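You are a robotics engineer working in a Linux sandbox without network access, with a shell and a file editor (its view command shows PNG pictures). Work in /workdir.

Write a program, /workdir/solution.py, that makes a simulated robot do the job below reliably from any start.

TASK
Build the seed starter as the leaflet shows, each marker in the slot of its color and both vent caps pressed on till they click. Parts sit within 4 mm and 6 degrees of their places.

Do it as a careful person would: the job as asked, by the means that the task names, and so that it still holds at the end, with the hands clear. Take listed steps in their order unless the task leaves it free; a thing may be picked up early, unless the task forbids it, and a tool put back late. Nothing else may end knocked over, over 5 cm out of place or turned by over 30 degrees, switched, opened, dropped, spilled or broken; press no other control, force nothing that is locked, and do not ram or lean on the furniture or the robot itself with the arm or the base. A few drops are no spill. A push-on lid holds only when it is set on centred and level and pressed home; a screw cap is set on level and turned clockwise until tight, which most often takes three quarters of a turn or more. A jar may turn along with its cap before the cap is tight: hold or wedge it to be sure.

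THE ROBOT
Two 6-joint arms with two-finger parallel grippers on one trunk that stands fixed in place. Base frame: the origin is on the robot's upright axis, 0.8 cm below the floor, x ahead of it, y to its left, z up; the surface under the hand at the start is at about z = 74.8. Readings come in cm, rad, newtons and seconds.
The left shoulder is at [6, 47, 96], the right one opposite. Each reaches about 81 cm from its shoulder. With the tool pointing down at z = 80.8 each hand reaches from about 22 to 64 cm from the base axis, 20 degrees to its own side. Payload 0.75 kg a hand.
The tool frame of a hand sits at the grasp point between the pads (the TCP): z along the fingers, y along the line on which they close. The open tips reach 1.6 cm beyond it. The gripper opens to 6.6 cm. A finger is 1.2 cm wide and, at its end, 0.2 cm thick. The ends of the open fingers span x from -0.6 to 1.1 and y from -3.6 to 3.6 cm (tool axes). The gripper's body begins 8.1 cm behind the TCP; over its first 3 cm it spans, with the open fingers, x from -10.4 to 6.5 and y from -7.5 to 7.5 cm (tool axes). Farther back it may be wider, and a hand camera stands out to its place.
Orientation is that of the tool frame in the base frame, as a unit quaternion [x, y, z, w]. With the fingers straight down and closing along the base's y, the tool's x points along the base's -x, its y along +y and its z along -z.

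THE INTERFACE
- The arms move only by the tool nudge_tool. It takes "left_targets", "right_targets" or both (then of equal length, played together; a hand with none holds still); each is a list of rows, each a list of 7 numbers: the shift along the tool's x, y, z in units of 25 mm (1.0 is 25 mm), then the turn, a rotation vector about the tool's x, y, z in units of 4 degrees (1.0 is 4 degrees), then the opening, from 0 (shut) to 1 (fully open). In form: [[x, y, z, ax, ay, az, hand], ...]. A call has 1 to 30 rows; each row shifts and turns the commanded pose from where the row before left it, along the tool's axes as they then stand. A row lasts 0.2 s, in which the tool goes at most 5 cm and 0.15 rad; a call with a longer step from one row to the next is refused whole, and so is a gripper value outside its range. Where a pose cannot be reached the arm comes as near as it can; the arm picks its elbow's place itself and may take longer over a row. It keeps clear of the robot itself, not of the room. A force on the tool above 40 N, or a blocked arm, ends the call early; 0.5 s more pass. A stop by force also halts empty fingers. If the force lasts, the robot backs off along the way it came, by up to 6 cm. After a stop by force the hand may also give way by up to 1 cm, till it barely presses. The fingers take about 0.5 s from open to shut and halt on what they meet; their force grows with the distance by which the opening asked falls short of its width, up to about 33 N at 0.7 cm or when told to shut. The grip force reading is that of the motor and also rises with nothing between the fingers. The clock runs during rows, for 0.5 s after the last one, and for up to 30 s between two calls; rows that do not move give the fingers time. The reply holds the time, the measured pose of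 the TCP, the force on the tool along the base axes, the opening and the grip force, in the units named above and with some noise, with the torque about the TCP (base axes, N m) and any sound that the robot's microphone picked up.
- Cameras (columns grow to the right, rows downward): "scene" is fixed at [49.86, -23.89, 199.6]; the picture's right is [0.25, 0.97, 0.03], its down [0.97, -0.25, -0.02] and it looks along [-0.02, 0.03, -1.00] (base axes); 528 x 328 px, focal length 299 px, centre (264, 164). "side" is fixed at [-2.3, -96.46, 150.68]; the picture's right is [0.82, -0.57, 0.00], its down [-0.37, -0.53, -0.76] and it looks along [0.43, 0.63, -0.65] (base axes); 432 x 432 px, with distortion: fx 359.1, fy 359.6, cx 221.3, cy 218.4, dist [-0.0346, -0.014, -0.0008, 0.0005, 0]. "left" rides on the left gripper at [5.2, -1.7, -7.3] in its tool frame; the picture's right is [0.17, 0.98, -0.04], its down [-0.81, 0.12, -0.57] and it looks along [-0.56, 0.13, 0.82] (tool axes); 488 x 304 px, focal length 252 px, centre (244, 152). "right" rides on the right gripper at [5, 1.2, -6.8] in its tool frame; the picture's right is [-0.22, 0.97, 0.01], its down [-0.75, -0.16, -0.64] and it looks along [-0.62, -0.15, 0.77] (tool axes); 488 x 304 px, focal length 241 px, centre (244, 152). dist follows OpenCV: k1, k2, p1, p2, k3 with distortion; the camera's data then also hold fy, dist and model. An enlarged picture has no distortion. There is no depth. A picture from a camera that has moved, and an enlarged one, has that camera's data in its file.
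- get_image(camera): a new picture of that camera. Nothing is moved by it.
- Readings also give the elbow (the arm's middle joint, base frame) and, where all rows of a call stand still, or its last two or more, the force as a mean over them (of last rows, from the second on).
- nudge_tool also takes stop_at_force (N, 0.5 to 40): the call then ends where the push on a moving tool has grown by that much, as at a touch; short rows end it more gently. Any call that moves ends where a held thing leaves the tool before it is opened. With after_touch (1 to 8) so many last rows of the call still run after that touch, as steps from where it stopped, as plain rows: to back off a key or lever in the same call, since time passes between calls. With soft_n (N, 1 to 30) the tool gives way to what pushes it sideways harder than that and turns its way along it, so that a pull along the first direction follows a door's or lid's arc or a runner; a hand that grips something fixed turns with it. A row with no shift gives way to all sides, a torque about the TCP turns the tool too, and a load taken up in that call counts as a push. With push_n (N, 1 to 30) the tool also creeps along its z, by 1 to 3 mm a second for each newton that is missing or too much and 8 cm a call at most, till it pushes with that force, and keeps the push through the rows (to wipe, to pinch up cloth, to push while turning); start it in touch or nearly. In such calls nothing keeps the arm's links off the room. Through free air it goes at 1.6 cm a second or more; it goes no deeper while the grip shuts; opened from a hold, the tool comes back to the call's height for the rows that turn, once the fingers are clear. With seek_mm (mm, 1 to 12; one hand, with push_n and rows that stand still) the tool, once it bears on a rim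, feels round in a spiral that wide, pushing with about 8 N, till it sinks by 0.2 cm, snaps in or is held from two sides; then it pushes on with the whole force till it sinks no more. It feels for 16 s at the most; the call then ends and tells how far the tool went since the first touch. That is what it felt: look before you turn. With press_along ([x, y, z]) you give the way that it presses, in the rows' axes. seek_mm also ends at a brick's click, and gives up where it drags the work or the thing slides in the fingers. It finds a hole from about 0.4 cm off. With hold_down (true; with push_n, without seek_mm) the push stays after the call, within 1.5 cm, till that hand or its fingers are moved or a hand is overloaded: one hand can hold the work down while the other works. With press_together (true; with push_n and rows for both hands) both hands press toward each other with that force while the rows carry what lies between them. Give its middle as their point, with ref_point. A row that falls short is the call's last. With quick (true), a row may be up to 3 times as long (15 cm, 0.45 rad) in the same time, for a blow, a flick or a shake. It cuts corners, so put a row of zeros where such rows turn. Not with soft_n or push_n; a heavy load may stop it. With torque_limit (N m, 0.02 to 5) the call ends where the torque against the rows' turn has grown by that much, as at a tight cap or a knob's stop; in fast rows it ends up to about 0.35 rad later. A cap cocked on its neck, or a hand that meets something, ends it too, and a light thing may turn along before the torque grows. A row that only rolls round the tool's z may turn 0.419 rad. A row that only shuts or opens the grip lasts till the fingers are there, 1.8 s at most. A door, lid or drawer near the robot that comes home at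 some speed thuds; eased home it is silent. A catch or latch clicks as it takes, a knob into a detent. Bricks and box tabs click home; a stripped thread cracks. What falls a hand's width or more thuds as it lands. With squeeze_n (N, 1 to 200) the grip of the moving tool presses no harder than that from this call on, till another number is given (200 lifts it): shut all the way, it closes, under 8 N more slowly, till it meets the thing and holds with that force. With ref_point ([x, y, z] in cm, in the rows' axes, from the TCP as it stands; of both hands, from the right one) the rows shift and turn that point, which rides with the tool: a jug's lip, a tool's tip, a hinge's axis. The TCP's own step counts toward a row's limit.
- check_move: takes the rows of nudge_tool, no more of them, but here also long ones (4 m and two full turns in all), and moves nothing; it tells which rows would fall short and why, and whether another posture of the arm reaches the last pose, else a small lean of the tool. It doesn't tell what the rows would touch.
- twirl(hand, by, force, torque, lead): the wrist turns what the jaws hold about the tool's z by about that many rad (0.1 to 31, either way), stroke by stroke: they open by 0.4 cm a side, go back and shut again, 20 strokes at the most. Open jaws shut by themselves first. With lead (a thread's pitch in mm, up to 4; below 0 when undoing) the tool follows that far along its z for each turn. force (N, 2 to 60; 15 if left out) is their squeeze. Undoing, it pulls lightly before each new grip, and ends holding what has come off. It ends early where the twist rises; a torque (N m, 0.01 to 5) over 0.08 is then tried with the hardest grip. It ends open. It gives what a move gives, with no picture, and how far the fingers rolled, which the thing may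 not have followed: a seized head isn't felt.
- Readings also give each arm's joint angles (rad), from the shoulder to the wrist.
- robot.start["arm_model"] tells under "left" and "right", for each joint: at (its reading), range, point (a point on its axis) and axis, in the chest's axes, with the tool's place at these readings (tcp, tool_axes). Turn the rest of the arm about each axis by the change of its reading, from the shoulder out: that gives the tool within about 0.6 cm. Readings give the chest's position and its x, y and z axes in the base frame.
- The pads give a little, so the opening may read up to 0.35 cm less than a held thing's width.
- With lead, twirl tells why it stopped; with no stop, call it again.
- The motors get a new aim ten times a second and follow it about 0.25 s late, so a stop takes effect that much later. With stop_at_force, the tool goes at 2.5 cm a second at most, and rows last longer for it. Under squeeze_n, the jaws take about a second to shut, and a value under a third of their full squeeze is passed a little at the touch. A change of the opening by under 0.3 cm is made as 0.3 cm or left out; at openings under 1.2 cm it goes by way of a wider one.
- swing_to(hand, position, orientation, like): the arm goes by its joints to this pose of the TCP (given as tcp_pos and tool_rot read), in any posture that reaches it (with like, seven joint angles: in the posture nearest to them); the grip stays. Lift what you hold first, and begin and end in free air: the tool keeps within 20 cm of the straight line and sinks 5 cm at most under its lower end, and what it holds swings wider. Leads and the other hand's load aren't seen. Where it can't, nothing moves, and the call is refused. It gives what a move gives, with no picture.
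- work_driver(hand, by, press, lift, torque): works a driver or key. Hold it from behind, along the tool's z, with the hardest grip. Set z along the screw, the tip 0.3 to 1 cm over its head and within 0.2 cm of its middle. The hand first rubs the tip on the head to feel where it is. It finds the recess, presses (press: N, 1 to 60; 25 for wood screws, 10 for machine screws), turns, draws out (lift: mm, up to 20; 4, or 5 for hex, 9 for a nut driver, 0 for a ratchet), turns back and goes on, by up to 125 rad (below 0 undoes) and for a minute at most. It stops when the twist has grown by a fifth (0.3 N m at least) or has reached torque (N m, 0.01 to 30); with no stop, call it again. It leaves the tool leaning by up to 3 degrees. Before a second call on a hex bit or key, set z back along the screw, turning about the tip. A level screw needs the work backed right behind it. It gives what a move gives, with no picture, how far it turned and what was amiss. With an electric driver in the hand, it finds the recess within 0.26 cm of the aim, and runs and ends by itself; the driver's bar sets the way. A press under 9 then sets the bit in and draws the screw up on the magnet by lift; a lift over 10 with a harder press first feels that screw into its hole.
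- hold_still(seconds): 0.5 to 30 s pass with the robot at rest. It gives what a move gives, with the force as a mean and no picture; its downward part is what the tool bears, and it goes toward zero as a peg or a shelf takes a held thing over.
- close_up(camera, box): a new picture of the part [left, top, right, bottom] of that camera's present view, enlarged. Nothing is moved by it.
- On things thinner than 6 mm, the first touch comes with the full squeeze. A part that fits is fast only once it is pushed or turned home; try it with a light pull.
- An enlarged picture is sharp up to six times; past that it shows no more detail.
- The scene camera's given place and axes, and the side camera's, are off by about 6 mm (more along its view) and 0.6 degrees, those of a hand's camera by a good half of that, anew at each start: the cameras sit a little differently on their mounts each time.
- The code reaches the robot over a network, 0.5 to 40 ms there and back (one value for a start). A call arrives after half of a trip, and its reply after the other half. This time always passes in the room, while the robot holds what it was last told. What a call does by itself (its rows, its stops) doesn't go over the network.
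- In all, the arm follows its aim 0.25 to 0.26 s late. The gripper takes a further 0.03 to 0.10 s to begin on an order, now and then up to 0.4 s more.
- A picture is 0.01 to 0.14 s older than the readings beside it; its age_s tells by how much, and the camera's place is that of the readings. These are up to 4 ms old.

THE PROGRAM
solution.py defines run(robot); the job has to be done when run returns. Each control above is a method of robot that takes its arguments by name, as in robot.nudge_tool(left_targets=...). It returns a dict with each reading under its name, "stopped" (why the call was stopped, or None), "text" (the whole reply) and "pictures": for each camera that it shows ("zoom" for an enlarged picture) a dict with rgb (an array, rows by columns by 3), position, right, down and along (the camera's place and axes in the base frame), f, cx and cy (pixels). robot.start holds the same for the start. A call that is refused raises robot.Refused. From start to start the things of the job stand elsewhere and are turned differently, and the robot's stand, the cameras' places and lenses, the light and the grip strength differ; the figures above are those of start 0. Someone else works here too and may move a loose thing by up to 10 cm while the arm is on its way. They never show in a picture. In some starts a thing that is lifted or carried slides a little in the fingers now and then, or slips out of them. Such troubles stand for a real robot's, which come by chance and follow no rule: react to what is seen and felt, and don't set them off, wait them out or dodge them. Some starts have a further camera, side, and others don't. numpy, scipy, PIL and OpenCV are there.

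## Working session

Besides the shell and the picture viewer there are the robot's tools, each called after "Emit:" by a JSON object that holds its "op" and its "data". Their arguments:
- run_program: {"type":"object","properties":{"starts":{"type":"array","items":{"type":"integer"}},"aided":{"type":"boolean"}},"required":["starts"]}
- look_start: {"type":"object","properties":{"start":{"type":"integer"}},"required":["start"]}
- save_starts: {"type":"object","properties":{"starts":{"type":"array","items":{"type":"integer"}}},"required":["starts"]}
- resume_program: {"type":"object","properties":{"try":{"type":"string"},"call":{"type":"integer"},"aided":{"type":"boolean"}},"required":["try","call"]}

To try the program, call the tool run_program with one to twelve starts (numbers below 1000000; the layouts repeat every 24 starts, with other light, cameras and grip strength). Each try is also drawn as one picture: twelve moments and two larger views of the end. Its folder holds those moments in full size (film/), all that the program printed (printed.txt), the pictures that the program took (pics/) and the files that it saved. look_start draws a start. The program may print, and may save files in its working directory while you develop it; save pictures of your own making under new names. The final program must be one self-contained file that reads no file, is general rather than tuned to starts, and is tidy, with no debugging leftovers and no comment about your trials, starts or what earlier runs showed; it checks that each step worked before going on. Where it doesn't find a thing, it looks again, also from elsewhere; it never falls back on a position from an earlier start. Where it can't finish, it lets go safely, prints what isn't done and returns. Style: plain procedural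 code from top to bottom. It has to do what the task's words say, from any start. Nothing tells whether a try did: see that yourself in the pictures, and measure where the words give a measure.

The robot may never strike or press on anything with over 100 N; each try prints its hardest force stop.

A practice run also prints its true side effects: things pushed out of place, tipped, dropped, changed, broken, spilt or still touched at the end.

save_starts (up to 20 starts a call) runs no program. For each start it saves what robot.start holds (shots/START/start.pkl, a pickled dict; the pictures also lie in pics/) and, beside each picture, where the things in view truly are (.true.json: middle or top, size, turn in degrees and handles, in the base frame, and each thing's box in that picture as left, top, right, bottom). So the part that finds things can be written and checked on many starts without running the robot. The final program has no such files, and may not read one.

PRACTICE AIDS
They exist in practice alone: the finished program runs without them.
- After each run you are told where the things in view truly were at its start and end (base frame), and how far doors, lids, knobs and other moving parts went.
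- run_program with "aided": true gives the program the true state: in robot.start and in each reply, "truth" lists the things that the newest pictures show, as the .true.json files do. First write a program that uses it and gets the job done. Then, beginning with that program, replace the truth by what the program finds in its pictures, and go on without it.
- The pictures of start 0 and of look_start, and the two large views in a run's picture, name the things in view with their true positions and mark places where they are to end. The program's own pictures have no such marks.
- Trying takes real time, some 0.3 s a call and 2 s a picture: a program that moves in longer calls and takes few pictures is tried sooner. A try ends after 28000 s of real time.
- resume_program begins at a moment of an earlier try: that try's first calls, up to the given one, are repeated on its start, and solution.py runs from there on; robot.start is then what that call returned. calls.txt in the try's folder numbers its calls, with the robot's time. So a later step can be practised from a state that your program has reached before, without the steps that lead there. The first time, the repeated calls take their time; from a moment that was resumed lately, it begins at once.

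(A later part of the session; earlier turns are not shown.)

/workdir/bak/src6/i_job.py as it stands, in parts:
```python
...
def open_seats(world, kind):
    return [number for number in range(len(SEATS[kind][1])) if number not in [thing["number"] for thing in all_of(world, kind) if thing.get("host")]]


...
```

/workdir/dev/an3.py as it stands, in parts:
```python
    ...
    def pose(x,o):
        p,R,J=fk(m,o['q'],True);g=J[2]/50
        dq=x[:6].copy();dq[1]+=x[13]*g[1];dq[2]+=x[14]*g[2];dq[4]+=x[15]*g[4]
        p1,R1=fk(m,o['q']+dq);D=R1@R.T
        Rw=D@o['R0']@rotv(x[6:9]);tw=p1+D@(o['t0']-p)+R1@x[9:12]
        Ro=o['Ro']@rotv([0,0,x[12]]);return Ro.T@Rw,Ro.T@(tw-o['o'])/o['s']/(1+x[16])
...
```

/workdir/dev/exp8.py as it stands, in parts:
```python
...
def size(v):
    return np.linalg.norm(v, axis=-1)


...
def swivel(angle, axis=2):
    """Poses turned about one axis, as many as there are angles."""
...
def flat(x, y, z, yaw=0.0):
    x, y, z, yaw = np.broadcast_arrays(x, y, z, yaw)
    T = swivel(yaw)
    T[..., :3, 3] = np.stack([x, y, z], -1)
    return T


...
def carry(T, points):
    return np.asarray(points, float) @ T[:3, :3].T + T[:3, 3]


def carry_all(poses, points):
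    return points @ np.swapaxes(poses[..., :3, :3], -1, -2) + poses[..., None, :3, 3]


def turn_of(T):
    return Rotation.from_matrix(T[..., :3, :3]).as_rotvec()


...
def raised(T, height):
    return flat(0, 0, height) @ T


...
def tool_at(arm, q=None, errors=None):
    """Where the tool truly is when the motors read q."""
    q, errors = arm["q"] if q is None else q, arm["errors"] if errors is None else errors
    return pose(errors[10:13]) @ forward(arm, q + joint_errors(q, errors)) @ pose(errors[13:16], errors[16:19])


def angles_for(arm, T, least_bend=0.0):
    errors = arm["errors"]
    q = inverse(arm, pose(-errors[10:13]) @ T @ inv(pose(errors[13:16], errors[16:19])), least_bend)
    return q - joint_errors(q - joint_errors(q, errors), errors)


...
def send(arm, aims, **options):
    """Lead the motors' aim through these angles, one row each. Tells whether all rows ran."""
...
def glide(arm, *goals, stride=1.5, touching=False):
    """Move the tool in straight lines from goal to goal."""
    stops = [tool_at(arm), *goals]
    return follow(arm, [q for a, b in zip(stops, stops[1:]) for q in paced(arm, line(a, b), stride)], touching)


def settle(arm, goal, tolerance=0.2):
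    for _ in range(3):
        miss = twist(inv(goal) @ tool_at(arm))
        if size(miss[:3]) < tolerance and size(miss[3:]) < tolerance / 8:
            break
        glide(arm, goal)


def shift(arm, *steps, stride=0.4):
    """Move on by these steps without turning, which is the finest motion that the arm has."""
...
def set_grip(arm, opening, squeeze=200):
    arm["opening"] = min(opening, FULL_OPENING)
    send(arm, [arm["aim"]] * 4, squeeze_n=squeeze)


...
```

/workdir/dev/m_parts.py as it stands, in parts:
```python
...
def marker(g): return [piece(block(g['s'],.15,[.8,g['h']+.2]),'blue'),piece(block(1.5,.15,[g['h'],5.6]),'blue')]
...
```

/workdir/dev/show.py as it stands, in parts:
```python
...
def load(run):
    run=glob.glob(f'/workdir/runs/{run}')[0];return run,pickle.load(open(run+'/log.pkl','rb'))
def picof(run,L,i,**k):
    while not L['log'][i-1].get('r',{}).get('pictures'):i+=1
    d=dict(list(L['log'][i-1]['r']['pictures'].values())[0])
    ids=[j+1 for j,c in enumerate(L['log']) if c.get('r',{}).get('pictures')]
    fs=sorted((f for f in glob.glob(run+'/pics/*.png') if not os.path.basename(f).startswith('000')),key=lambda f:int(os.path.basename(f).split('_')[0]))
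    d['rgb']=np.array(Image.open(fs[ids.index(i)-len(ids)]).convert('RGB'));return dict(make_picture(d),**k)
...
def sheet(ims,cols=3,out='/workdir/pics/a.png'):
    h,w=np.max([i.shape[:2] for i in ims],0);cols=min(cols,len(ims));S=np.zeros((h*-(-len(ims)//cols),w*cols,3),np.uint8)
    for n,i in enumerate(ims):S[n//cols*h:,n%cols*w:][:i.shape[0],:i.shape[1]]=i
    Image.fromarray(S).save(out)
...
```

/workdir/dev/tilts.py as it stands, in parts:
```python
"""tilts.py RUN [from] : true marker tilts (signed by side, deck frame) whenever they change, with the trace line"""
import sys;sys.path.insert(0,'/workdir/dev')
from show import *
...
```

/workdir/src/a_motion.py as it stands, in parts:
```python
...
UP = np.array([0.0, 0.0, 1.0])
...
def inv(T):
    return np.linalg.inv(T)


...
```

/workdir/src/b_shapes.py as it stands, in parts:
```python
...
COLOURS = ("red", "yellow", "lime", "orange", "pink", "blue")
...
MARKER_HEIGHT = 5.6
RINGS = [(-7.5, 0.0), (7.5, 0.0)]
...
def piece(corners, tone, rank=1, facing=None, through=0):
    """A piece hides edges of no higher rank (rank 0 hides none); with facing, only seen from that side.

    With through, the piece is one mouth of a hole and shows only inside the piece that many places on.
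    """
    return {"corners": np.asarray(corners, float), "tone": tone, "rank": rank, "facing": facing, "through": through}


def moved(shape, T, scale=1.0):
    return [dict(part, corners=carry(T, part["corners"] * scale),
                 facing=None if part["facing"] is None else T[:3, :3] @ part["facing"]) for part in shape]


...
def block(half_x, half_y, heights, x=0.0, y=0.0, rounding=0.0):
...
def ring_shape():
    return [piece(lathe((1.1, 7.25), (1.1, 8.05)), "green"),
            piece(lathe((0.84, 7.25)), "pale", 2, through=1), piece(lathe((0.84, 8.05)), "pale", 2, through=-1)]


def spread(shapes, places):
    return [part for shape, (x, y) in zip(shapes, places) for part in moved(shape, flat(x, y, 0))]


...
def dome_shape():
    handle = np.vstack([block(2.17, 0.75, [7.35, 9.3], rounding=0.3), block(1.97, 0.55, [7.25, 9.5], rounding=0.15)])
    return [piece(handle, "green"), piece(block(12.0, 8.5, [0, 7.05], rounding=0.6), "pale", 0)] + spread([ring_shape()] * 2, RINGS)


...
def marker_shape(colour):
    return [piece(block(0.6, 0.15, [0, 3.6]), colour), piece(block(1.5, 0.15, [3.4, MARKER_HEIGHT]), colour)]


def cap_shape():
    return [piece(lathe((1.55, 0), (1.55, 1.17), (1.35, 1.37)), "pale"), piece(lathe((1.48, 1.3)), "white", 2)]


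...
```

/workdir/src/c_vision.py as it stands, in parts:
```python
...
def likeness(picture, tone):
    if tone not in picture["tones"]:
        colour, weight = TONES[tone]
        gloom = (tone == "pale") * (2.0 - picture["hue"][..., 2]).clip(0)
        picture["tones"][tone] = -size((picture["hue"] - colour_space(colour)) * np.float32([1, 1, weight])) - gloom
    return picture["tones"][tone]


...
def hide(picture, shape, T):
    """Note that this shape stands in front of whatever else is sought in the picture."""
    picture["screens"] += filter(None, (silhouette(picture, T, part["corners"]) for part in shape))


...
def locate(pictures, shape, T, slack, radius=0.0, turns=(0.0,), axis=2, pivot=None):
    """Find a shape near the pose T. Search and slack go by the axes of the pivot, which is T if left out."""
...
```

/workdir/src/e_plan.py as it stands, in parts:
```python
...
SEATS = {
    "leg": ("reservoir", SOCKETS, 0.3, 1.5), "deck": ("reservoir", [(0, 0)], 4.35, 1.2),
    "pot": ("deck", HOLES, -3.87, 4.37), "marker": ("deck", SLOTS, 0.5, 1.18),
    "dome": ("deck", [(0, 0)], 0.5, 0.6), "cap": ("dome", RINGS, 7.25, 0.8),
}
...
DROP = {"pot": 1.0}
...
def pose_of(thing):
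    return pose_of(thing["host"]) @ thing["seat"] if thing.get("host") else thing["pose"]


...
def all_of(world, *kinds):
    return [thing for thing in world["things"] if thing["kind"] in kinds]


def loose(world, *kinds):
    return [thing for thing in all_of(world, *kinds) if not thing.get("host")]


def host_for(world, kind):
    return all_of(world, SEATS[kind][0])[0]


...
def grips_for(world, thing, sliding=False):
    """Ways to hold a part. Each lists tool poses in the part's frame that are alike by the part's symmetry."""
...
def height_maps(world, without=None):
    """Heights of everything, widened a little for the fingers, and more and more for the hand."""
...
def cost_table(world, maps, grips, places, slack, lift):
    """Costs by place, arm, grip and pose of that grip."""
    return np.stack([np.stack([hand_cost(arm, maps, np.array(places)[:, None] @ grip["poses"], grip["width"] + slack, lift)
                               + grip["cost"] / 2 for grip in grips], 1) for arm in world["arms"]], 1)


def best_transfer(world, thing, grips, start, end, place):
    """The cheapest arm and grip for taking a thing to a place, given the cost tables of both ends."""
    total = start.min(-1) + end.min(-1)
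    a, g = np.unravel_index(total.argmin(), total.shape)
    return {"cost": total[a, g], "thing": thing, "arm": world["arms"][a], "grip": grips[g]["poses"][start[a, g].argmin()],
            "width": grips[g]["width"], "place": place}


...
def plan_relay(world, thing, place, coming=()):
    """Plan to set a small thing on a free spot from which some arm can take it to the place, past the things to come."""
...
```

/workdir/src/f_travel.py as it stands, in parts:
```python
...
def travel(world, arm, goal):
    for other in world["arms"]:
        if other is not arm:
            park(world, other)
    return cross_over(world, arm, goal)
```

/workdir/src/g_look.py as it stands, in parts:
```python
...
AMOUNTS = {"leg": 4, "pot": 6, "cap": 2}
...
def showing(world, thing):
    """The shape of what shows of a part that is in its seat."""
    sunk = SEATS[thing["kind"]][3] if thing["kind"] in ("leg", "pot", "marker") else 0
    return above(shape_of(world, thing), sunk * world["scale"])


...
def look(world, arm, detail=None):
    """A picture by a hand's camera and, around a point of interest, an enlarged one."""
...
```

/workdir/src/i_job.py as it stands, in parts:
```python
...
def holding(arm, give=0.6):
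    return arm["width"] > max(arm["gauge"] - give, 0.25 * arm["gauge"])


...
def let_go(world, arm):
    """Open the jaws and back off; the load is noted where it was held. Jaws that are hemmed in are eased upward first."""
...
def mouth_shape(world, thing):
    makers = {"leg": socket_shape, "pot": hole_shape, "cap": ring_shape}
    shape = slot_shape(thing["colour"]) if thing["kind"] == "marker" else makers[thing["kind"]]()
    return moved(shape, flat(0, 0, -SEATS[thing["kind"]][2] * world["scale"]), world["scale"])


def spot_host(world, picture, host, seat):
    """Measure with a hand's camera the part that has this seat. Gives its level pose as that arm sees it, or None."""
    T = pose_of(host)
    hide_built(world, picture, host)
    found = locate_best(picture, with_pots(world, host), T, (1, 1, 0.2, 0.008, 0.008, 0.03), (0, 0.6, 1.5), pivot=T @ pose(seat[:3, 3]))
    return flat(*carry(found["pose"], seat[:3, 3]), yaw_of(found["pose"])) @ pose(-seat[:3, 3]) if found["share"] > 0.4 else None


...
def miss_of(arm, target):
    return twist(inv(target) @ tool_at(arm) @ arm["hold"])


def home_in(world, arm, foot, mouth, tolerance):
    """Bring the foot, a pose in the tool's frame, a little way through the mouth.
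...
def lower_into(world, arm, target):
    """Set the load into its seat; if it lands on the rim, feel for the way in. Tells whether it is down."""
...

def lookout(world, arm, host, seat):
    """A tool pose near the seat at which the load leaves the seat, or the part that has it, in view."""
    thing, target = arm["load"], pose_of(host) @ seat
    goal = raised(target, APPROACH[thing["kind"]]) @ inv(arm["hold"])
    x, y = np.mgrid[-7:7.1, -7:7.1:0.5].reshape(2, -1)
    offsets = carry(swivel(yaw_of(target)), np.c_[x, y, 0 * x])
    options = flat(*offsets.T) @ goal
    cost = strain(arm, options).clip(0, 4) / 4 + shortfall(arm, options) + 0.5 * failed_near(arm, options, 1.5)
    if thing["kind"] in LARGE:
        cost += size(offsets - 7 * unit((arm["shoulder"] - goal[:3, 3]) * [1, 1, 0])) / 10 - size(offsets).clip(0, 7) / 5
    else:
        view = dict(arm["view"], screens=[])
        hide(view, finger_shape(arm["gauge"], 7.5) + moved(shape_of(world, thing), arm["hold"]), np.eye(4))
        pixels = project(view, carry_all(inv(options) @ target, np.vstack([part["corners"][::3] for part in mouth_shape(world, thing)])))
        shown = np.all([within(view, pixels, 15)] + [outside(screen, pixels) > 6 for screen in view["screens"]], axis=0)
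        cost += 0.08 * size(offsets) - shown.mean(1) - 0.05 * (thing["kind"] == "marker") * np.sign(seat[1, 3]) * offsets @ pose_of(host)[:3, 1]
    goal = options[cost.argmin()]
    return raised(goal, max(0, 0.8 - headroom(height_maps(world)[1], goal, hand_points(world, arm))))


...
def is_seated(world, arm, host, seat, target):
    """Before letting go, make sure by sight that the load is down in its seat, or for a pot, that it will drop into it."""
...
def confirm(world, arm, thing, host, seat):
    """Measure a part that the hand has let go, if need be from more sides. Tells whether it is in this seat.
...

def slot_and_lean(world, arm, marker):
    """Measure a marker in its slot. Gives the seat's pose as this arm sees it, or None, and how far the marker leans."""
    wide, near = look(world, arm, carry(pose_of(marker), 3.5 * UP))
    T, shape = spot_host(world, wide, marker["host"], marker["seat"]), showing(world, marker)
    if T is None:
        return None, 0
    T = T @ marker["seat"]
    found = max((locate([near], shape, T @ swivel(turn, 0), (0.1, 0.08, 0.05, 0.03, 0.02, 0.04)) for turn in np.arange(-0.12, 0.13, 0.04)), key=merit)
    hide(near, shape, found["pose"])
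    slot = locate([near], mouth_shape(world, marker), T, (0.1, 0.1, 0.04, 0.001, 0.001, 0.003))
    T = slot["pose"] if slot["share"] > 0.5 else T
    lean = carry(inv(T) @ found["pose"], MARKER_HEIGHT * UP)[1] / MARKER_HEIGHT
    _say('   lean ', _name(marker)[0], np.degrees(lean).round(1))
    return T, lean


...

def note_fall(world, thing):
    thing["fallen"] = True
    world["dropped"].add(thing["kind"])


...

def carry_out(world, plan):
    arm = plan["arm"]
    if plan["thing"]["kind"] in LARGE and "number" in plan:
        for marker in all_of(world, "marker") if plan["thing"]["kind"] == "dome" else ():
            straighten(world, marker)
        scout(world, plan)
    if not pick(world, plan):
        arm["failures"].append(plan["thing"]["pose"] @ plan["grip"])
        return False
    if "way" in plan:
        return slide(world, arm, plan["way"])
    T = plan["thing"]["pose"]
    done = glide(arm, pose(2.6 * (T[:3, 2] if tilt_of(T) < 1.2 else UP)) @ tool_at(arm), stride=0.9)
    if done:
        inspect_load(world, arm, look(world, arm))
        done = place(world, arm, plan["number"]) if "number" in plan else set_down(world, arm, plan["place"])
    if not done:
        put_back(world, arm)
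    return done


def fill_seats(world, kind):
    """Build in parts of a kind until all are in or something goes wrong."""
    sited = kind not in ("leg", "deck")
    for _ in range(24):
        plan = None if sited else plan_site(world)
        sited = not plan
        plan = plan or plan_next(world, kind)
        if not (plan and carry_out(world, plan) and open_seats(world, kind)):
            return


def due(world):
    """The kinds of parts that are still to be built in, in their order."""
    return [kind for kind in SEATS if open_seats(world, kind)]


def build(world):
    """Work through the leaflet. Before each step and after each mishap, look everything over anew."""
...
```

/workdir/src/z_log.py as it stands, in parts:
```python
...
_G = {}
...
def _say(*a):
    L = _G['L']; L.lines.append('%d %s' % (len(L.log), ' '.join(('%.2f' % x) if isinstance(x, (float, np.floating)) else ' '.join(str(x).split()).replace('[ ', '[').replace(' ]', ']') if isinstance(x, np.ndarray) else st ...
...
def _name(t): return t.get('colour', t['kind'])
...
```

Emit:
{"op": "resume_program", "data": {"try": "052_start118", "call": 648, "aided": true}}

```text
start 118: the program ran to its end; ended at 1367 s after 372 calls; force stops 0; side effects: none; picture: runs/057_start118/film.png
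truly, at the start (base frame, cm): water reservoir middle [46.6, -7.1, 76.4], turned 179.0 degrees; deck leg middle [34.3, 7.9, 77.5], turned -126.0 degrees; deck leg middle [43.0, -43.7, 77.5], turned 71.0 degrees; deck leg middle [32.0, -22.1, 77.5], turned 167.0 degrees; deck leg middle [46.8, -28.6, 77.5], turned -133.0 degrees; pot deck middle [55.2, 25.3, 76.2], turned -91.0 degrees; sown pot middle [45.2, 8.2, 77.9], turned -80.0 degrees; tomato marker middle [38.4, -32.6, 78.4], turned -94.0 degrees; sown pot middle [32.9, 23.0, 77.9], turned 136.0 degrees; squash marker middle [39.2, -20.2, 78.4], turned -94.0 degrees; sown pot middle [30.9, 30.6, 77.9], turned 75.0 degrees; basil marker middle [37.5, -40.9, 78.4], turned -94.0 degrees; sown pot middle [47.4, 47.2, 77.9], turned -43.0 degrees; carrot marker middle [38.9, -24.4, 78.4], turned -94.0 degrees; sown pot middle [41.4, 25.9, 77.9], turned -91.0 degrees; radish marker middle [37.8, -36.7, 78.4], turned -94.0 degrees
truly, at the end (base frame, cm): water reservoir middle [42.6, -6.2, 76.4], turned -169.0 degrees; deck leg middle [52.4, -0.7, 77.8], turned -128.0 degrees; deck leg middle [32.8, -11.7, 77.8], turned 74.0 degrees; deck leg middle [31.5, -4.7, 77.8], turned 163.0 degrees; deck leg middle [53.7, -7.7, 77.8], turned -149.0 degrees; pot deck middle [42.6, -6.2, 80.5], turned -169.0 degrees; sown pot middle [49.6, -8.3, 78.4], turned -70.0 degrees; tomato marker middle [50.5, -11.7, 82.5], turned -169.0 degrees; sown pot middle [35.4, -3.9, 78.3], turned 131.0 degrees; squash marker middle [44.0, -13.4, 82.5], turned -169.0 degrees; sown pot middle [43.3, -9.7, 78.3], turned -69.0 degrees; basil marker middle [37.3, -14.2, 82.5], turned -169.0 degrees; sown pot middle [36.6, -10.9, 78.3],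 turned -139.0 degrees; carrot marker middle [47.8, 1.8, 82.5], turned -169.0 degrees; sown pot middle [42.0, -2.7, 78.3], turned -124.0 degrees; radish marker middle [41.3, 0.6, 82.5], turned -169.0 degrees
A call was refused: test
Not built in: 1 x dome, 2 x cap
```

```bash
cd /workdir && ./tl 057_118
```

```text
1 t6s6b6c6r6a6;8 t6s6b6c6r6;10 t6s6b6c6r6a6;14 
 orange l;16 t6s6b6c6r6;17 o -5.70;20 o -5.60;22 shut 1.42 -.12;24 o 5.00;27 o 5.00;30 o 5.00;32 shut 1.40 -.10;34 o -6.00;37 o -6.00;40 o -5.60;42 t6s6b6c2r6 shut 1.38 -.18;44 o 1.20;47 o 1.50;48 
 pink r;51 t6s6b6c2r6a6;52 p -5.70;56 p -5.80;58 t6s6b6c2r4a6 shut 1.68 .14;60 p -3.20;61 t6s6b6c2r6a6;63 p -5.80;68 p -5.90;70 t6s6b6c2r2a6 shut 1.41 .12;72 p 2.00;75 p 1.90;79 p 1.90;81 t6s6b6c2r6a6 shut 1.54 -.13;83 p -5.80;86 p -5.80;91 p -5.90;93 t6s6b6c2r1a6 shut 1.54 -.13;95 p 1.40;98 p 1.20;99 
 lime r;101 t6s6b6c2r1;102 l -5.50;105 l -5.50;107 shut 1.57 -.16;109 l 5.40;112 l 5.30;114 t6s6b6c2r1a6;115 l 5.30;117 shut 1.34 .07;119 l -5.40;122 l -5.40;124 t6s6b6c2r1;125 l -5.50;127 t6s6b2c2r1 shut 1.43 -.02;129 l 1.60;132 l 1.80;134 t6s6b2c2r1a6;135 l 1.80;137 t6s6b6c2r1a6 shut 1.24 -.12;139 l -5.50;142 l -5.40;144 t6s6b6c2r1;145 l -5.60;147 shut 1.50 -.16;149 l 5.40;151 
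 blue r;154 b 5.10;159 b 5.20;161 shut 1.79 .04;163 b -1.70;166 b -2.40;169 b -2.30;171 shut 1.44 .11;173 b 5.20;176 b 5.20;180 b 5.20;182 shut 1.42 -.06;184 b -1.60;187 b -1.50;190 b -1.50;192 shut 1.34 -.08;194 b 5.30;197 b 5.20;200 b 5.20;202 shut 1.50 -.14;204 b -2.20;206 
 red r;208 t6s6b6c2r1a2;209 r -5.70;214 r -5.60;216 t2s6b6c2r1a2 shut 1.84 .02;218 r 2.30;221 r 2.20;224 r 2.40;226 t6s6b6c2r1a2 shut 1.69 -.02;228 r -5.80;231 r -5.70;234 r -5.70;236 t2s6b6c2r1a2 shut 1.67 -.12;238 r 1.90;241 r 1.90;244 r 2.00;246 t6s6b6c2r1a2 shut 1.36 -.00;248 r -5.90;251 r -5.50;255 r -5.60;257 shut 1.75 -.08;259 r 5.40;261 
 yellow r;264 y 6.10;267 y 5.40;269 t6s2b6c2r1a2 shut 1.80 -.12;271 y -2.10;274 y -2.10;277 y -2.10;279 t6s6b6c2r1a2 shut 1.74 -.16;281 y 5.40;284 y 5.40;287 y 5.40;289 t6s1b6c2r1a2 shut 1.89 .08;291 y -1.60;294 y -1.60;297 y -1.50;299 t6s6b6c2r1a2 shut 1.74 -.06;301 y 5.40;304 y 5.40;308 y 5.40;310 shut 1.42 -.15;312 y -5.50;316 
PICK dome r;334 bite [.14 .26 -.41];338 bite [.11 .11 -.29];339 dry [.19 .09 1.6 -.01 -.03 .06];341 t6s6b6c3r0a2;351 bite [.14 .16 -.52];352 dry [.08 .18 1.06 -.02 .08 -.];360 bite [.19 .12 -.49];361 dry [.26 .11 1.38 -.09 -.07 .07];364 t6s6b6c4r0a6;365 t6s6b6c6r4a6;367 bite [.16 .12 -.43];372 t6s6b6c6r4;
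```

```bash
cd /workdir && grep -E "seat_through_dome" runs/057_start118/trace.txt | tail -1 | cut -c1-60; grep -E "seat_through_dome" runs/052_start119/trace.txt | tail -1 | cut -c1-60; python3 dev/show.py 057_118 p361 056_118 p272 p279 052_119 p672 p676 p718
```

```text
361     fit#770 seat_through_dome 0.50 121 [-0.04 0.03 0.] [
672     fit#629 seat_through_dome 0.47 161 [-0.01 -0.05 -0.0
```

View /workdir/pics/a.png

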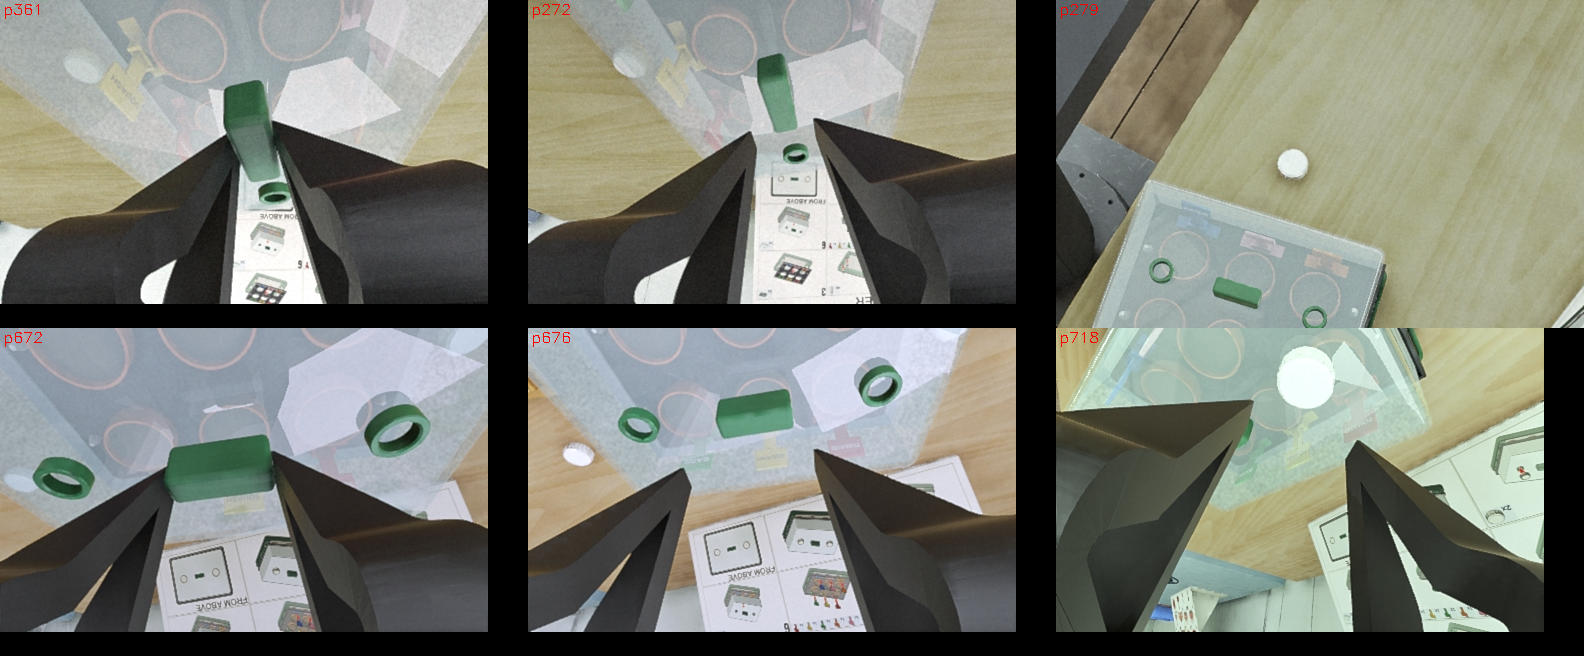

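```bash
cd /workdir && ./ed <<'E'
ed('a','''def jaw_width(arm):''','''def sway(arm, point, step):
    """Move a point of the hand slowly by a small level step with the wrist alone, whose joints do not stick and jerk as the large ones do."""
    turns = np.eye(6)[3:5]
    slopes = (carry_all(tool_at(arm, arm["q"] + 1e-3 * turns), point[None])[:, 0] - carry(tool_at(arm), point)) / 1e-3
    change = np.linalg.lstsq(slopes[:, :2].T, step[:2], rcond=0.1)[0] @ turns
    return send(arm, [arm["aim"] + share * change for share in [*np.linspace(0, 1, int(size(step) / 0.1) + 3)[1:], 1]])


def jaw_width(arm):''')
ed('i',('''        settle(arm, target @ flat(0, -0.7 * side, 0) @ grip, 0.25)''','''    glide(arm, tool_at(arm) @ pose(-2.5 * UP))'''),'''        settle(arm, target @ grip, 0.3)
        for stop in (0.9, 0.05, 0.05):
            tip = np.array([0.3, 0, 1.6])
            left = side * carry(inv(target) @ tool_at(arm), tip)[1] + arm["width"] / 2 - stop
            _say('   lean left', left)
            if left > 0.03:
                sway(arm, tip, -side * left * target[:3, 1])
            if stop > 0.5:
                seen = slot_and_lean(world, arm, marker)[0]
                _say('   lean moved', side * (inv(target) @ seen)[1, 3])
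                target = seen
        seen = slot_and_lean(world, arm, marker)[0]
        _say('   lean moved', side * (inv(target) @ seen)[1, 3], 'h', carry(inv(target) @ tool_at(arm), tip)[2])
        sway(arm, tip, side * 0.6 * target[:3, 1])
''','''abs(lean) < 0.026''','''abs(lean) < 0.047''','''    arm["opening"] = 4.4
    _say('STR''','''    arm["opening"] = 3.2
    _say('STR''',
'''            home_in(world, arm, arm["hold"], raised(target, 1.9), 0.055)
''','''            home_in(world, arm, arm["hold"], raised(target, 0.6), 0.07, False)
''','''        home_in(world, arm, arm["hold"], target @ flat(*-miss_of(arm, target)[:2], 0.85), 0.055)
        _say('   lean wet', (miss_of(arm, target) * [1, 1, 1, 8.5, 12, 12]))
        let_go(world, arm)
''','''            if size(miss_of(arm, target)[:2]) < 0.1:
                break
        dome = arm["load"]
        set_grip(arm, arm["gauge"] + 1.2)
        _say('   lean dropped')
        let_go(world, arm)
        confirm(world, arm, dome, host_for(world, kind), inv(arm["offset"] @ pose_of(host_for(world, kind))) @ target)
''','''def home_in(world, arm, foot, mouth, tolerance):''','''def home_in(world, arm, foot, mouth, tolerance, bite=True):''',
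'''            done = shift(arm, (left[2] + 0.55) * sinking)''','''            done = not bite or shift(arm, (left[2] + 0.55) * sinking)''')
E
UNTIL=cap ./mk 052_118 648 052_112 642 052_119 643 052_120 688 052_121 602 052_122 602
```

```text
(no output)
```

Emit:
{"op": "resume_program", "data": {"try": "052_start118", "call": 648, "aided": true}}

```text
start 118: the program ran to its end; ended at 1136 s after 179 calls; force stops 0; side effects: none; picture: runs/058_start118/film.png
truly, at the start (base frame, cm): water reservoir middle [46.6, -7.1, 76.4], turned 179.0 degrees; deck leg middle [34.3, 7.9, 77.5], turned -126.0 degrees; deck leg middle [43.0, -43.7, 77.5], turned 71.0 degrees; deck leg middle [32.0, -22.1, 77.5], turned 167.0 degrees; deck leg middle [46.8, -28.6, 77.5], turned -133.0 degrees; pot deck middle [55.2, 25.3, 76.2], turned -91.0 degrees; sown pot middle [45.2, 8.2, 77.9], turned -80.0 degrees; tomato marker middle [38.4, -32.6, 78.4], turned -94.0 degrees; sown pot middle [32.9, 23.0, 77.9], turned 136.0 degrees; squash marker middle [39.2, -20.2, 78.4], turned -94.0 degrees; sown pot middle [30.9, 30.6, 77.9], turned 75.0 degrees; basil marker middle [37.5, -40.9, 78.4], turned -94.0 degrees; sown pot middle [47.4, 47.2, 77.9], turned -43.0 degrees; carrot marker middle [38.9, -24.4, 78.4], turned -94.0 degrees; sown pot middle [41.4, 25.9, 77.9], turned -91.0 degrees; radish marker middle [37.8, -36.7, 78.4], turned -94.0 degrees
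truly, at the end (base frame, cm): water reservoir middle [42.6, -6.2, 76.4], turned -169.0 degrees; deck leg middle [52.4, -0.7, 77.8], turned -128.0 degrees; deck leg middle [32.8, -11.7, 77.8], turned 74.0 degrees; deck leg middle [31.5, -4.7, 77.8], turned 163.0 degrees; deck leg middle [53.7, -7.7, 77.8], turned -148.0 degrees; pot deck middle [42.6, -6.2, 80.5], turned -169.0 degrees; sown pot middle [49.6, -8.3, 78.4], turned -70.0 degrees; tomato marker middle [50.5, -12.1, 82.5], turned -169.0 degrees; sown pot middle [35.4, -3.9, 78.3], turned 131.0 degrees; squash marker middle [44.0, -13.4, 82.5], turned -169.0 degrees; sown pot middle [43.3, -9.7, 78.3], turned -69.0 degrees; basil marker middle [37.3, -14.2, 82.5], turned -169.0 degrees; sown pot middle [36.6, -10.9, 78.3], turned -139.0 degrees; carrot marker middle [47.9, 1.8, 82.5], turned -169.0 degrees; sown pot middle [42.0, -2.7, 78.3], turned -124.0 degrees; radish marker middle [41.3, 0.8, 82.5], turned -169.0 degrees
A call was refused: test
Not built in: 1 x dome, 2 x cap
```

```bash
cd /workdir && ./tl 058_118; grep "confirm " runs/058_start118/trace.txt | tail -1
```

```text
1 t6s6b6c6r6a6;8 t6s6b6c6r6;10 t6s6b6c6r6a6;14 
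 orange l;16 t6s6b6c6r6;17 o -5.70;18 left .80;21 o -5.60 | moved .02 | left .58;22 t6s6b6c0r6 left .03;25 o .20 | moved -.02 h 4.41;26 t6s6b6c1r6;28 o 1.20;29 
 pink r;32 t6s6b6c1r6a6;33 p -5.70;34 left .60;37 p -5.90 | moved -.02 | left 1.13;38 t6s6b6c1r2a6 left .03;40 p 1.50 | moved .01 h 4.28;43 p 1.60;44 
 lime r;46 t6s6b6c1r2;47 l -5.70;48 left .64;50 t6s6b6c1r2a6;51 l -5.50 | moved -.02 | left 1.06;52 t6s6b1c1r2a6 left .19;53 t6s6b3c1r2a6;54 t6s6b3c1r2;55 l 2.40 | moved .03 h 4.56;58 l 2.30;59 
 blue r;62 b 5.20;63 left .84;66 b 5.20 | moved .01 | left .78;67 left -.16;69 b -4.40 | moved .01 h 4.38;72 b -5.80;73 left .90;76 b -5.70 | moved .02 | left .82;77 left .20;80 b 2.00 | moved -.00 h 4.99;83 b 2.60;84 
 red r;86 t6s6b3c1r2a3;87 r -5.70;88 left .74;91 r -5.60 | moved .00 | left .95;92 t0s6b3c1r2a3 left .09;93 t6s6b3c1r2a3;95 r 5.40 | moved -.00 h 4.43;98 r 5.30;99 left .63;102 r 5.50 | moved -.00 | left .94;103 t2s6b3c1r2a3 left -.11;105 r -2.40 | moved .02 h 5.24;108 r -2.50;109 
 yellow r;112 y 6.10;113 left .70;116 y 5.40 | moved .03 | left .77;117 t2s2b3c1r2a3 left -.10;119 y -2.40 | moved .00 h 4.65;122 y -2.30;125 
PICK dome r;140 t2s2b3c1r2;148 bite [.21 .28 -.39];150 t2s2b3c4r0;151 t6s6b4c4r0;152 t6s6b4c5r0;154 t6s6b6c6r2;155 t6s6b6c6r3;156 bite [-.02 -.13 .38];157 dry [.07 -.17 1.01 -.01 -.06 .04];159 t6s6b6c6r0;161 t6s6b6c6r4;162 t6s6b6c6r5 bite [-.13 -.14 .5];163 dry [-.14 -.12 1.12 -.04 .04 -.01];165 t6s6b6c6r0;167 bite [-.09 -.07 .34];168 dry [-.04 -.09 .94 -.04 -.02 .03];169 dropped;
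177    confirm 0.43 [-0.04 0.17 0.55] 0.01
```

```bash
cd /workdir && cat > dev/sw.py <<'E'
import sys;sys.path.insert(0,'/workdir/dev')
from show import *
run,L=load(sys.argv[1].replace('_','_start'));last=None
for i,c in enumerate(L['log'],1):
    if 'aim' not in c:continue
    if last is not None and int(sys.argv[2])<=i<=int(sys.argv[3]):
        da=c['aim']-last['aim'];dq=c['q']-last['q']
        if len(sys.argv)>4 or abs(dq[:3]).max()<.004:print(i,'da',*(da[3:5]*1e3).round().astype(int),'dq',*(dq*1e3).round(1),'lag',*((c['aim']-c['q'])[3:5]*1e3).round().astype(int),end=' | ' if i%2 else '\n')
    last=c
E
python3 dev/sw.py 058_118 15 122 | sed 's/-\?0\.0 /0 /g'
```

```text
22 da 11 25 dq 0.1 0.9 3.1 11.8 16.7 1.9 lag -1 -1
23 da 1 1 dq 0.1 0.4 -0.7 0 0.3 0.3 lag -1 0 | 26 da -11 -26 dq 0.4 -1.4 1.9 -12.5 -19.1 1.6 lag 0 -7
41 da -20 21 dq -1.8 1.7 0.1 -20.2 10.6 -0.7 lag -4 -4 | 49 da 28 -19 dq 0.5 0.7 2.1 16.6 -16.6 2.1 lag 9 -4 | 53 da 9 -5 dq 1.6 1.3 -1.8 8.2 -0.5 3.1 lag 5 -11 | 56 da -28 17 dq -0.8 -0.4 3.7 -22.7 11.8 1.9 lag -1 -6
74 da 27 -33 dq 0.2 -1.9 -0.3 31.3 -27.8 5.2 lag -1 -6
78 da 6 -7 dq 0 0.7 -0.4 7.7 -7.4 -0.5 lag 1 -5
81 da -19 21 dq 0.2 0.8 -0.8 -10.1 10.4 -0.6 lag -8 6 | 92 da 41 -21 dq 0.3 0.9 0.9 38.1 -19.2 1.2 lag 4 -7
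96 da -26 13 dq 0.9 -1.0 1.6 -27.5 7.3 3.0 lag -3 -7
106 da 25 -14 dq 0.4 1.5 -2.7 21.9 -13.0 5.6 lag -3 1
114 da -30 20 dq -0.8 3.9 0.4 -29.4 19.3 -4.8 lag -4 -4
120 da 25 -16 dq 0.1 1.5 -3.5 10.7 -8.2 0.2 lag 9 -11
```

```bash
cd /workdir && sed -n '/^def find_dome(/,/^def find_[a-eg-z]/p' src/d_survey.py | head -60; grep -n "def find_fallen" -A22 src/d_survey.py | head -30
```

```text
def find_dome(world, view, free):
    shape, lid = shape_of(world, {"kind": "dome"}), 9 * world["scale"]
    finds = [locate([view], shape, flat(*ray_hit(view, pixel, world["table"] + lid) - lid * UP), (1, 1, 0.01, 0.002, 0.002, 9),
                    2.6, np.arange(-1.6, 1.6, 0.04)) for pixel in peaks(view["green"] * free, free, 1.3, 8)]
    return max((found for found in finds if found["share"] > 0.5), key=lambda found: found["count"], default=None)


def find_leaflet(world, view, free):
145:def find_fallen(world, view, thing):
146-    """Look for a large part around where it was lost: level on the table or in its seat, or else at a slant on others."""
147-    T, kind, shape = thing["pose"], thing["kind"], shape_of(world, thing)
148-    turns, level = np.arange(-0.6, 0.61, 0.06), (9, 9, 0.01, 0.002, 0.002, 1)
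149-    rests = [flat(*T[:2, 3], world["table"], yaw_of(T))]
150-    rests += [flat(*(pose_of(host) @ seat_poses(world, kind)[0])[:3, 3], yaw_of(T)) for host in all_of(world, SEATS.get(kind, [None])[0])]
151-    finds = [locate([view], shape, rest, level, radius, turns) for rest in rests for radius in (2, 14)]
152-    for height, roll, pitch in itertools.product((0.5, 4.5), (-0.4, -0.2, 0, 0.2, 0.4), (-0.3, 0, 0.3)):
153-        pivot = raised(rests[0], height)
154-        found = locate([view], shape, pivot @ pose(turn=(roll, pitch, 0)), (9, 9, 2, 0.15, 0.15, 1), 14, turns, pivot=pivot)
155-        found = locate([view], shape, found["pose"], (2, 2, 2, 0.15, 0.15, 0.1), 1.2, np.arange(-0.09, 0.1, 0.03))
156-        finds.append(dict(found, count=0.93 * found["count"]))
157-    return max((found for found in finds if found["share"] > 0.45), key=lambda found: found["count"], default=None)
158-
159-
160-def colour_bins(view):
161-    return tuple(np.moveaxis(((view["hue"] - (-1.2, -1.2, 0.6)) * 25).clip(0, 59).astype(int), -1, 0))
162-
163-
164-def learn_paints(world, view):
165-    """Learn from the pots and the deck's slots how likely a pixel of each colour is to show clay, soil or a marker."""
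166-    def area(kind, corners):
167-        return np.any([covered(view, [corners * world["scale"]], pose_of(thing)) for thing in all_of(world, kind)], axis=0)
```

```bash
cd /workdir && cat > dev/dd.py <<'E'
import sys;sys.path.insert(0,'/workdir/dev')
from show import *
run,L=load(sys.argv[1].replace('_','_start'))
for i in map(int,sys.argv[2:]):
    t=L['log'][i-1]['r'].get('truth',[]);print(i,len(t),sorted({x['name'] for x in t if 'marker' not in x['name']}),[ {k:v for k,v in x.items() if k!='boxes'} for x in t if 'dome' in x['name'] or 'deck' == x['name'][-4:]])
E
python3 dev/dd.py 058_118 168 177 | cut -c1-900
```

```text
168 16 ['deck leg', 'pot deck', 'sown pot', 'water reservoir'] [{'name': 'pot deck', 'centre': [42.6, -6.2, 80.5], 'size': [24.7, 17.8, 2.6], 'yaw': -169.0, 'tilt': 0, 'foot_top_z': [79.2, 81.8]}]
177 16 ['deck leg', 'pot deck', 'sown pot', 'water reservoir'] [{'name': 'pot deck', 'centre': [42.6, -6.2, 80.5], 'size': [24.7, 17.8, 2.6], 'yaw': -169.0, 'tilt': 0, 'foot_top_z': [79.2, 81.8]}]
```

```bash
cd /workdir && grep -n "^DOTS\|DOTS =\|SHARP_EDGE =" src/*.py; sed -n '/^def likeness/,/^def project/p' src/c_vision.py | head -24; cat > dev/e1.py <<'E'
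import sys;sys.path.insert(0,'/workdir/dev')
from show import *
ims=[]
for r in sys.argv[1:]:
    run,L=load(r.replace('_','_start'));p=picof(run,L,len(L['log']));a=p['rgb'][20:310,120:410]
    m=np.median(a[100:200,100:200],axis=(0,1));ims.append(cv2.resize(np.uint8(((a-m)*3+110).clip(0,255)),None,fx=1.7,fy=1.7,interpolation=cv2.INTER_CUBIC))
sheet(ims)
E
python3 dev/e1.py 052_118 052_119 052_120
```

```text
src/c_vision.py:3:SHARP_EDGE = 0.06
src/d_survey.py:3:CORNER, EXTENT, DOTS = np.array([12.0, -86.0]), (80, 156), 10
def likeness(picture, tone):
    if tone not in picture["tones"]:
        colour, weight = TONES[tone]
        gloom = (tone == "pale") * (2.0 - picture["hue"][..., 2]).clip(0)
        picture["tones"][tone] = -size((picture["hue"] - colour_space(colour)) * np.float32([1, 1, weight])) - gloom
    return picture["tones"][tone]


def project(picture, points):
```

View /workdir/pics/a.png

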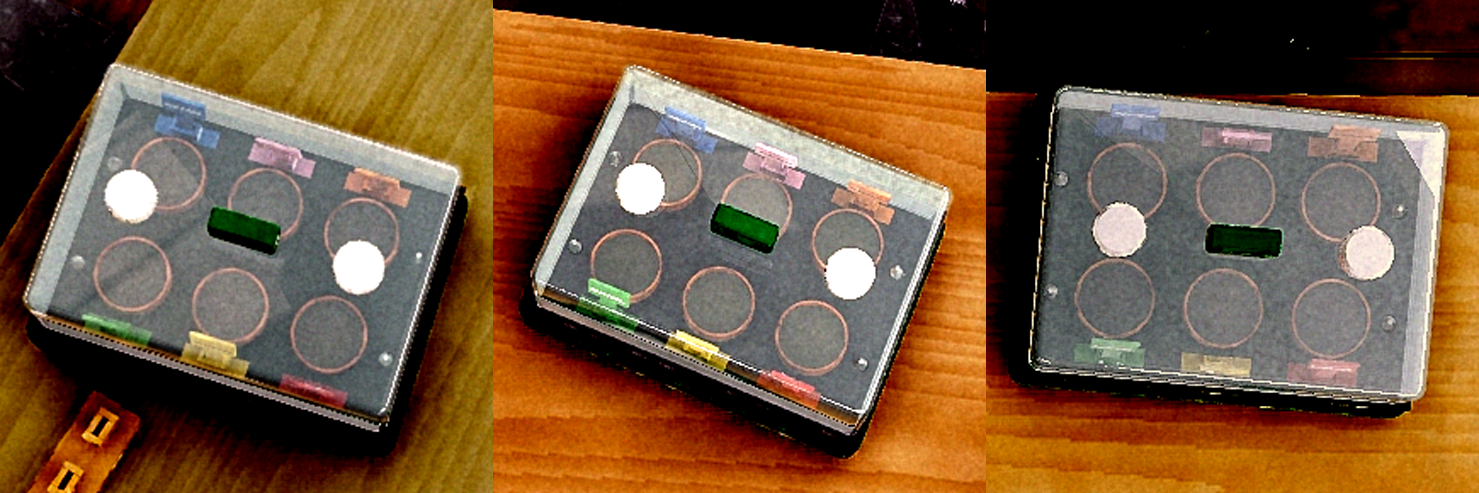

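```bash
cd /workdir && cp bak/src12/i_job.py /tmp/i12.py && python3 - <<'E'
import re
cur=open('/workdir/src/i_job.py').read();old=open('/tmp/i12.py').read()
a,b='def home_in(','def lookout('
cur=cur[:cur.index(a)]+old[old.index(a):old.index(b)]+cur[cur.index(b):]
a,b='def carry_out(','def fill_seats('
cur=cur[:cur.index(a)]+old[old.index(a):old.index(b)]+cur[cur.index(b):]
cur=cur[:cur.index('def slot_and_lean(')]+cur[cur.index('def note_fall('):]
open('/workdir/src/i_job.py','w').write(cur)
E
./ed <<'E'
ed('b','''def dome_shape():''','''def dome_shape(capped):''',
'''    return [piece(handle, "green"), piece(block(12.0, 8.5, [0, 7.05], rounding=0.6), "pale", 0)] + spread([ring_shape()] * 2, RINGS)''',
'''    vent = moved(cap_shape(), flat(0, 0, 7.25)) if capped else ring_shape()
    return [piece(handle, "green"), piece(block(12.0, 8.5, [0, 7.05], rounding=0.6), "pale", 0)] + spread([vent] * 2, RINGS)''',
'''    makers = {"reservoir": reservoir_shape, "deck": deck_shape, "dome": dome_shape, "leg": leg_shape, "pot": pot_shape, "cap": cap_shape}
    shape = marker_shape(thing["colour"]) if thing["kind"] == "marker" else makers[thing["kind"]]()
    return moved(shape, np.eye(4), world["scale"])''','''    makers = {"reservoir": reservoir_shape, "deck": deck_shape, "leg": leg_shape, "pot": pot_shape, "cap": cap_shape,
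              "dome": lambda: dome_shape(world["capped"]), "marker": lambda: marker_shape(thing["colour"])}
    return moved(makers[thing["kind"]](), np.eye(4), world["scale"])''')
ed('y','''"paints": {}}''','''"paints": {}, "capped": False}''','''            build(world)
''','''            build(world)
            set_markers_upright(world)
''')
ed('e','''    filled = [thing["number"] for thing in all_of(world, kind) if thing.get("host")]
    return [number for number in range(len(SEATS[kind][1])) if number not in filled]''','''    filled = [thing["number"] for thing in all_of(world, kind) if thing.get("host")]
    return [number for number in range(len(SEATS[kind][1])) if number not in filled and not (kind == "cap" and world["capped"])]''')
ed('g','''if len(all_of(world, kind)) < AMOUNTS[kind]]''','''if len(loose(world, kind)) < len(open_seats(world, kind))]''')
ed('a',('''def sway(''','''def jaw_width(arm):'''),'''def ease(arm, change, rows):
    """Move the motors' aim on by these angles."""
    return send(arm, [arm["aim"] + change * min(row / rows, 1) for row in range(1, rows + 2)])


def sway(arm, point, step, turn=0.0):
    """Move a point of the hand slowly by a small level step, and turn it about the upright, with the wrist alone."""
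    tool, turned = tool_at(arm), tool_at(arm, arm["q"] + 1e-3 * np.eye(6)[3:])
    slopes = np.c_[(carry_all(turned, point[None])[:, 0] - carry(tool, point))[:, :2], 12 * turn_of(turned @ inv(tool))[:, 2]] / 1e-3
    return ease(arm, np.r_[0, 0, 0, np.linalg.lstsq(slopes.T, np.r_[step[:2], 12 * turn], rcond=0.1)[0]], int(size(step) / 0.1) + 2)


''')
ed('i','''def seat_through_dome(world, arm, host, seat):''','''def unveiled(picture):
    """A picture with the contrast of what lies under the dome restored."""
    return dict(picture, screens=list(picture["screens"]), tones={tone: 4 * likeness(picture, tone) for tone in ("clay", "dark", *COLOURS)})


def seat_through_dome(world, arm, host, seat):''',
'''    veiled = dict(picture, screens=list(picture["screens"]), tones={tone: 4 * likeness(picture, tone) for tone in ("clay", "dark")})''','''    veiled = unveiled(picture)''',
'''def lookout(world''','''def drop_into(world, arm, host, seat, target):
    """Lower the dome round the markers without touching anything, and let it fall the last bit, so that the deck is not jolted."""
    if not home_in(world, arm, arm["hold"], raised(target, MARKER_HEIGHT * world["scale"] + 1.2), 0.12):
        return False
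    for height in (5.5, 4.5, 3.5, 2.5, 1.7, 1.2, 0.95):
        ease(arm, angles_for(arm, raised(target, height) @ inv(arm["hold"])) - arm["q"], 4)
        if height in (4.5, 1.7, 0.95):
            target = seat_through_dome(world, arm, host, seat)
        _say('   lean stage', (miss_of(arm, target) * [1, 1, 1, 8.5, 12, 12]))
    for attempt in range(16):
        miss = miss_of(arm, target)
        if size(miss[[0, 1, 5]] * [1, 1, 10]) < 0.06 + 0.003 * attempt:
            break
        sway(arm, arm["hold"][:3, 3], -0.7 * target[:3, :2] @ miss[:2], -0.7 * miss[5])
    _say('   lean trim', attempt, (miss_of(arm, target) * [1, 1, 1, 8.5, 12, 12]))
    target = seat_through_dome(world, arm, host, seat)
    _say('   lean last', (miss_of(arm, target) * [1, 1, 1, 8.5, 12, 12]))
    set_grip(arm, arm["gauge"] + 1.2)
    _say('   lean dropped')
    return True


def lookout(world''',
'''        if (lower_into(world, arm, target @ flat(x, y, 0)) and is_seated(world, arm, host, seat, target)) or not holding(arm):
            let_go(world, arm)
            if kind in DROP:
''','''        dropped = thing.pop("gently", False) and drop_into(world, arm, host, seat, target)
        if dropped or (lower_into(world, arm, target @ flat(x, y, 0)) and is_seated(world, arm, host, seat, target)) or not holding(arm):
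            let_go(world, arm)
            if dropped or kind in DROP:
''')
E
cat > src/j_upright.py <<'E'
# ---------------------------------------------------------------- setting the markers upright

# A marker has play in its slot. Jolted, as by the click of a cap, it slumps by about 0.11 rad; set up gently, it stays at under half of that.
UPRIGHT, SLUMPED = 0.047, 0.075
FINGERTIP = np.array([0.3, 0.0, 1.6])


def visit(world, marker, inward, rise):
    """Bring a hand over a marker that is in its slot. Gives the arm and the tool's pose at that marker, or None."""
    grips, aside = grips_for(world, marker), -inward * np.sign(marker["seat"][1, 3])
    place = pose_of(marker["host"]) @ flat(0, aside, rise) @ marker["seat"]
    costs = cost_table(world, height_maps(world, marker), grips, [place], 4, 3)[0]
    plan = best_transfer(world, marker, grips, costs, costs, place)
    plan["arm"]["opening"] = 3.2
    _say('STRAIGHT', _name(marker), plan["arm"]["side"][0])
    return plan if np.isfinite(plan["cost"]) and travel(world, plan["arm"], raised(place, 2.5) @ plan["grip"]) else None


def slot_and_lean(world, arm, marker):
    """Measure a marker in its slot. Gives the seat's pose as this arm sees it, or None, and how far the marker leans."""
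    wide, near = look(world, arm, carry(pose_of(marker), 3.5 * UP))
    T, shape = spot_host(world, wide, marker["host"], marker["seat"]), showing(world, marker)
    if T is None:
        return None, 0
    T = T @ marker["seat"]
    found = max((locate([near], shape, T @ swivel(turn, 0), (0.1, 0.08, 0.05, 0.03, 0.02, 0.04)) for turn in np.arange(-0.12, 0.13, 0.04)), key=merit)
    hide(near, shape, found["pose"])
    slot = locate([near], mouth_shape(world, marker), T, (0.1, 0.1, 0.04, 0.001, 0.001, 0.003))
    T = slot["pose"] if slot["share"] > 0.5 else T
    lean = carry(inv(T) @ found["pose"], MARKER_HEIGHT * UP)[1] / MARKER_HEIGHT
    _say('   lean ', np.degrees(lean).round(1))
    return T, lean


def straighten(world, marker):
    """Push a slumped marker slowly with one finger until it is just past upright. Tells whether it had to be touched."""
    plan = visit(world, marker, 0, 0.9)
    if not plan:
        return False
    arm = plan["arm"]
    for attempt in range(8):
        target, lean = slot_and_lean(world, arm, marker)
        if abs(lean) < UPRIGHT:
            break
        settle(arm, raised(target, 0.9) @ plan["grip"], 0.3)
        for stop in (0.9, 0.3, 0.09, 0.09):
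            left = np.sign(lean) * carry(inv(target) @ tool_at(arm), FINGERTIP)[1] + arm["width"] / 2 - stop
            if left > 0.05:
                sway(arm, FINGERTIP, -np.sign(lean) * left * target[:3, 1])
            seen = slot_and_lean(world, arm, marker)[0] if stop > 0.5 else None
            target = target if seen is None else seen
        _say('   lean face', np.sign(lean) * carry(inv(target) @ tool_at(arm), FINGERTIP)[1] + arm["width"] / 2)
        sway(arm, FINGERTIP, np.sign(lean) * 0.8 * target[:3, 1])
    if attempt:
        glide(arm, raised(tool_at(arm), 2.5))
    return attempt > 0


def is_slumped(world, marker):
    """Look through the dome whether a marker leans too far."""
    for inward in (0, 4, 7):
        plan = visit(world, marker, inward, 5.5)
        if plan:
            pictures = look(world, plan["arm"], carry(pose_of(marker), 3 * UP))
            _G['L'].notes.append(dict(pics=[dict(id=p['id'], place=p['place'], screens=list(p['screens'])) for p in pictures], marker=_pickle.loads(_pickle.dumps(marker)), inward=inward))
    return True


def set_markers_upright(world):
    """While markers of the finished build have slumped, take the dome off, set them up and put it back gently."""
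    for cycle in range(2):
        markers = sorted(all_of(world, "marker"), key=lambda marker: pose_of(marker)[1, 3])
        if due(world):
            return
        world.update(capped=True, things=[thing for thing in world["things"] if thing["kind"] != "cap"])
        dome = all_of(world, "dome")[0]
        dome["pose"] = pose_of(dome)
        plan = plan_relay(world, dome, dome["pose"])
        if not plan:
            return
        dome["host"] = None
        if carry_out(world, plan):
            for _ in range(3):
                if not any([straighten(world, marker) for marker in markers]):
                    break
            dome["gently"] = True
        build(world)
        if cycle == 0:
            [is_slumped(world, marker) for marker in markers]


E
tail -c 200 src/i_job.py | od -c | tail -3; for r in 112 118 119 120 121 122; do tail -1 runs/052_start$r/trace.txt; tail -1 runs/052_start$r/calls.txt | cut -c1-50; done
```

```text
0000260   l   l   _   s   e   a   t   s   (   w   o   r   l   d   ,    
0000300   k   i   n   d   )  \n  \n  \n
0000310
797 END real 1838 cpu 122
797 1202.7 s close_up
786 END real 1767 cpu 120
786 1135.5 s close_up
774 END real 1783 cpu 152
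774 1177.5 s close_up
809 END real 1958 cpu 202
809 1258.5 s close_up
715 END real 1651 cpu 166
715 1078.0 s close_up
725 END real 1847 cpu 144
725 1125.1 s close_up
```

```bash
cd /workdir && echo './mk 052_118 786 052_112 797 052_119 774 052_120 809 052_121 715 052_122 725' > mke && chmod +x mke && ./mke
```

```text
(no output)
```

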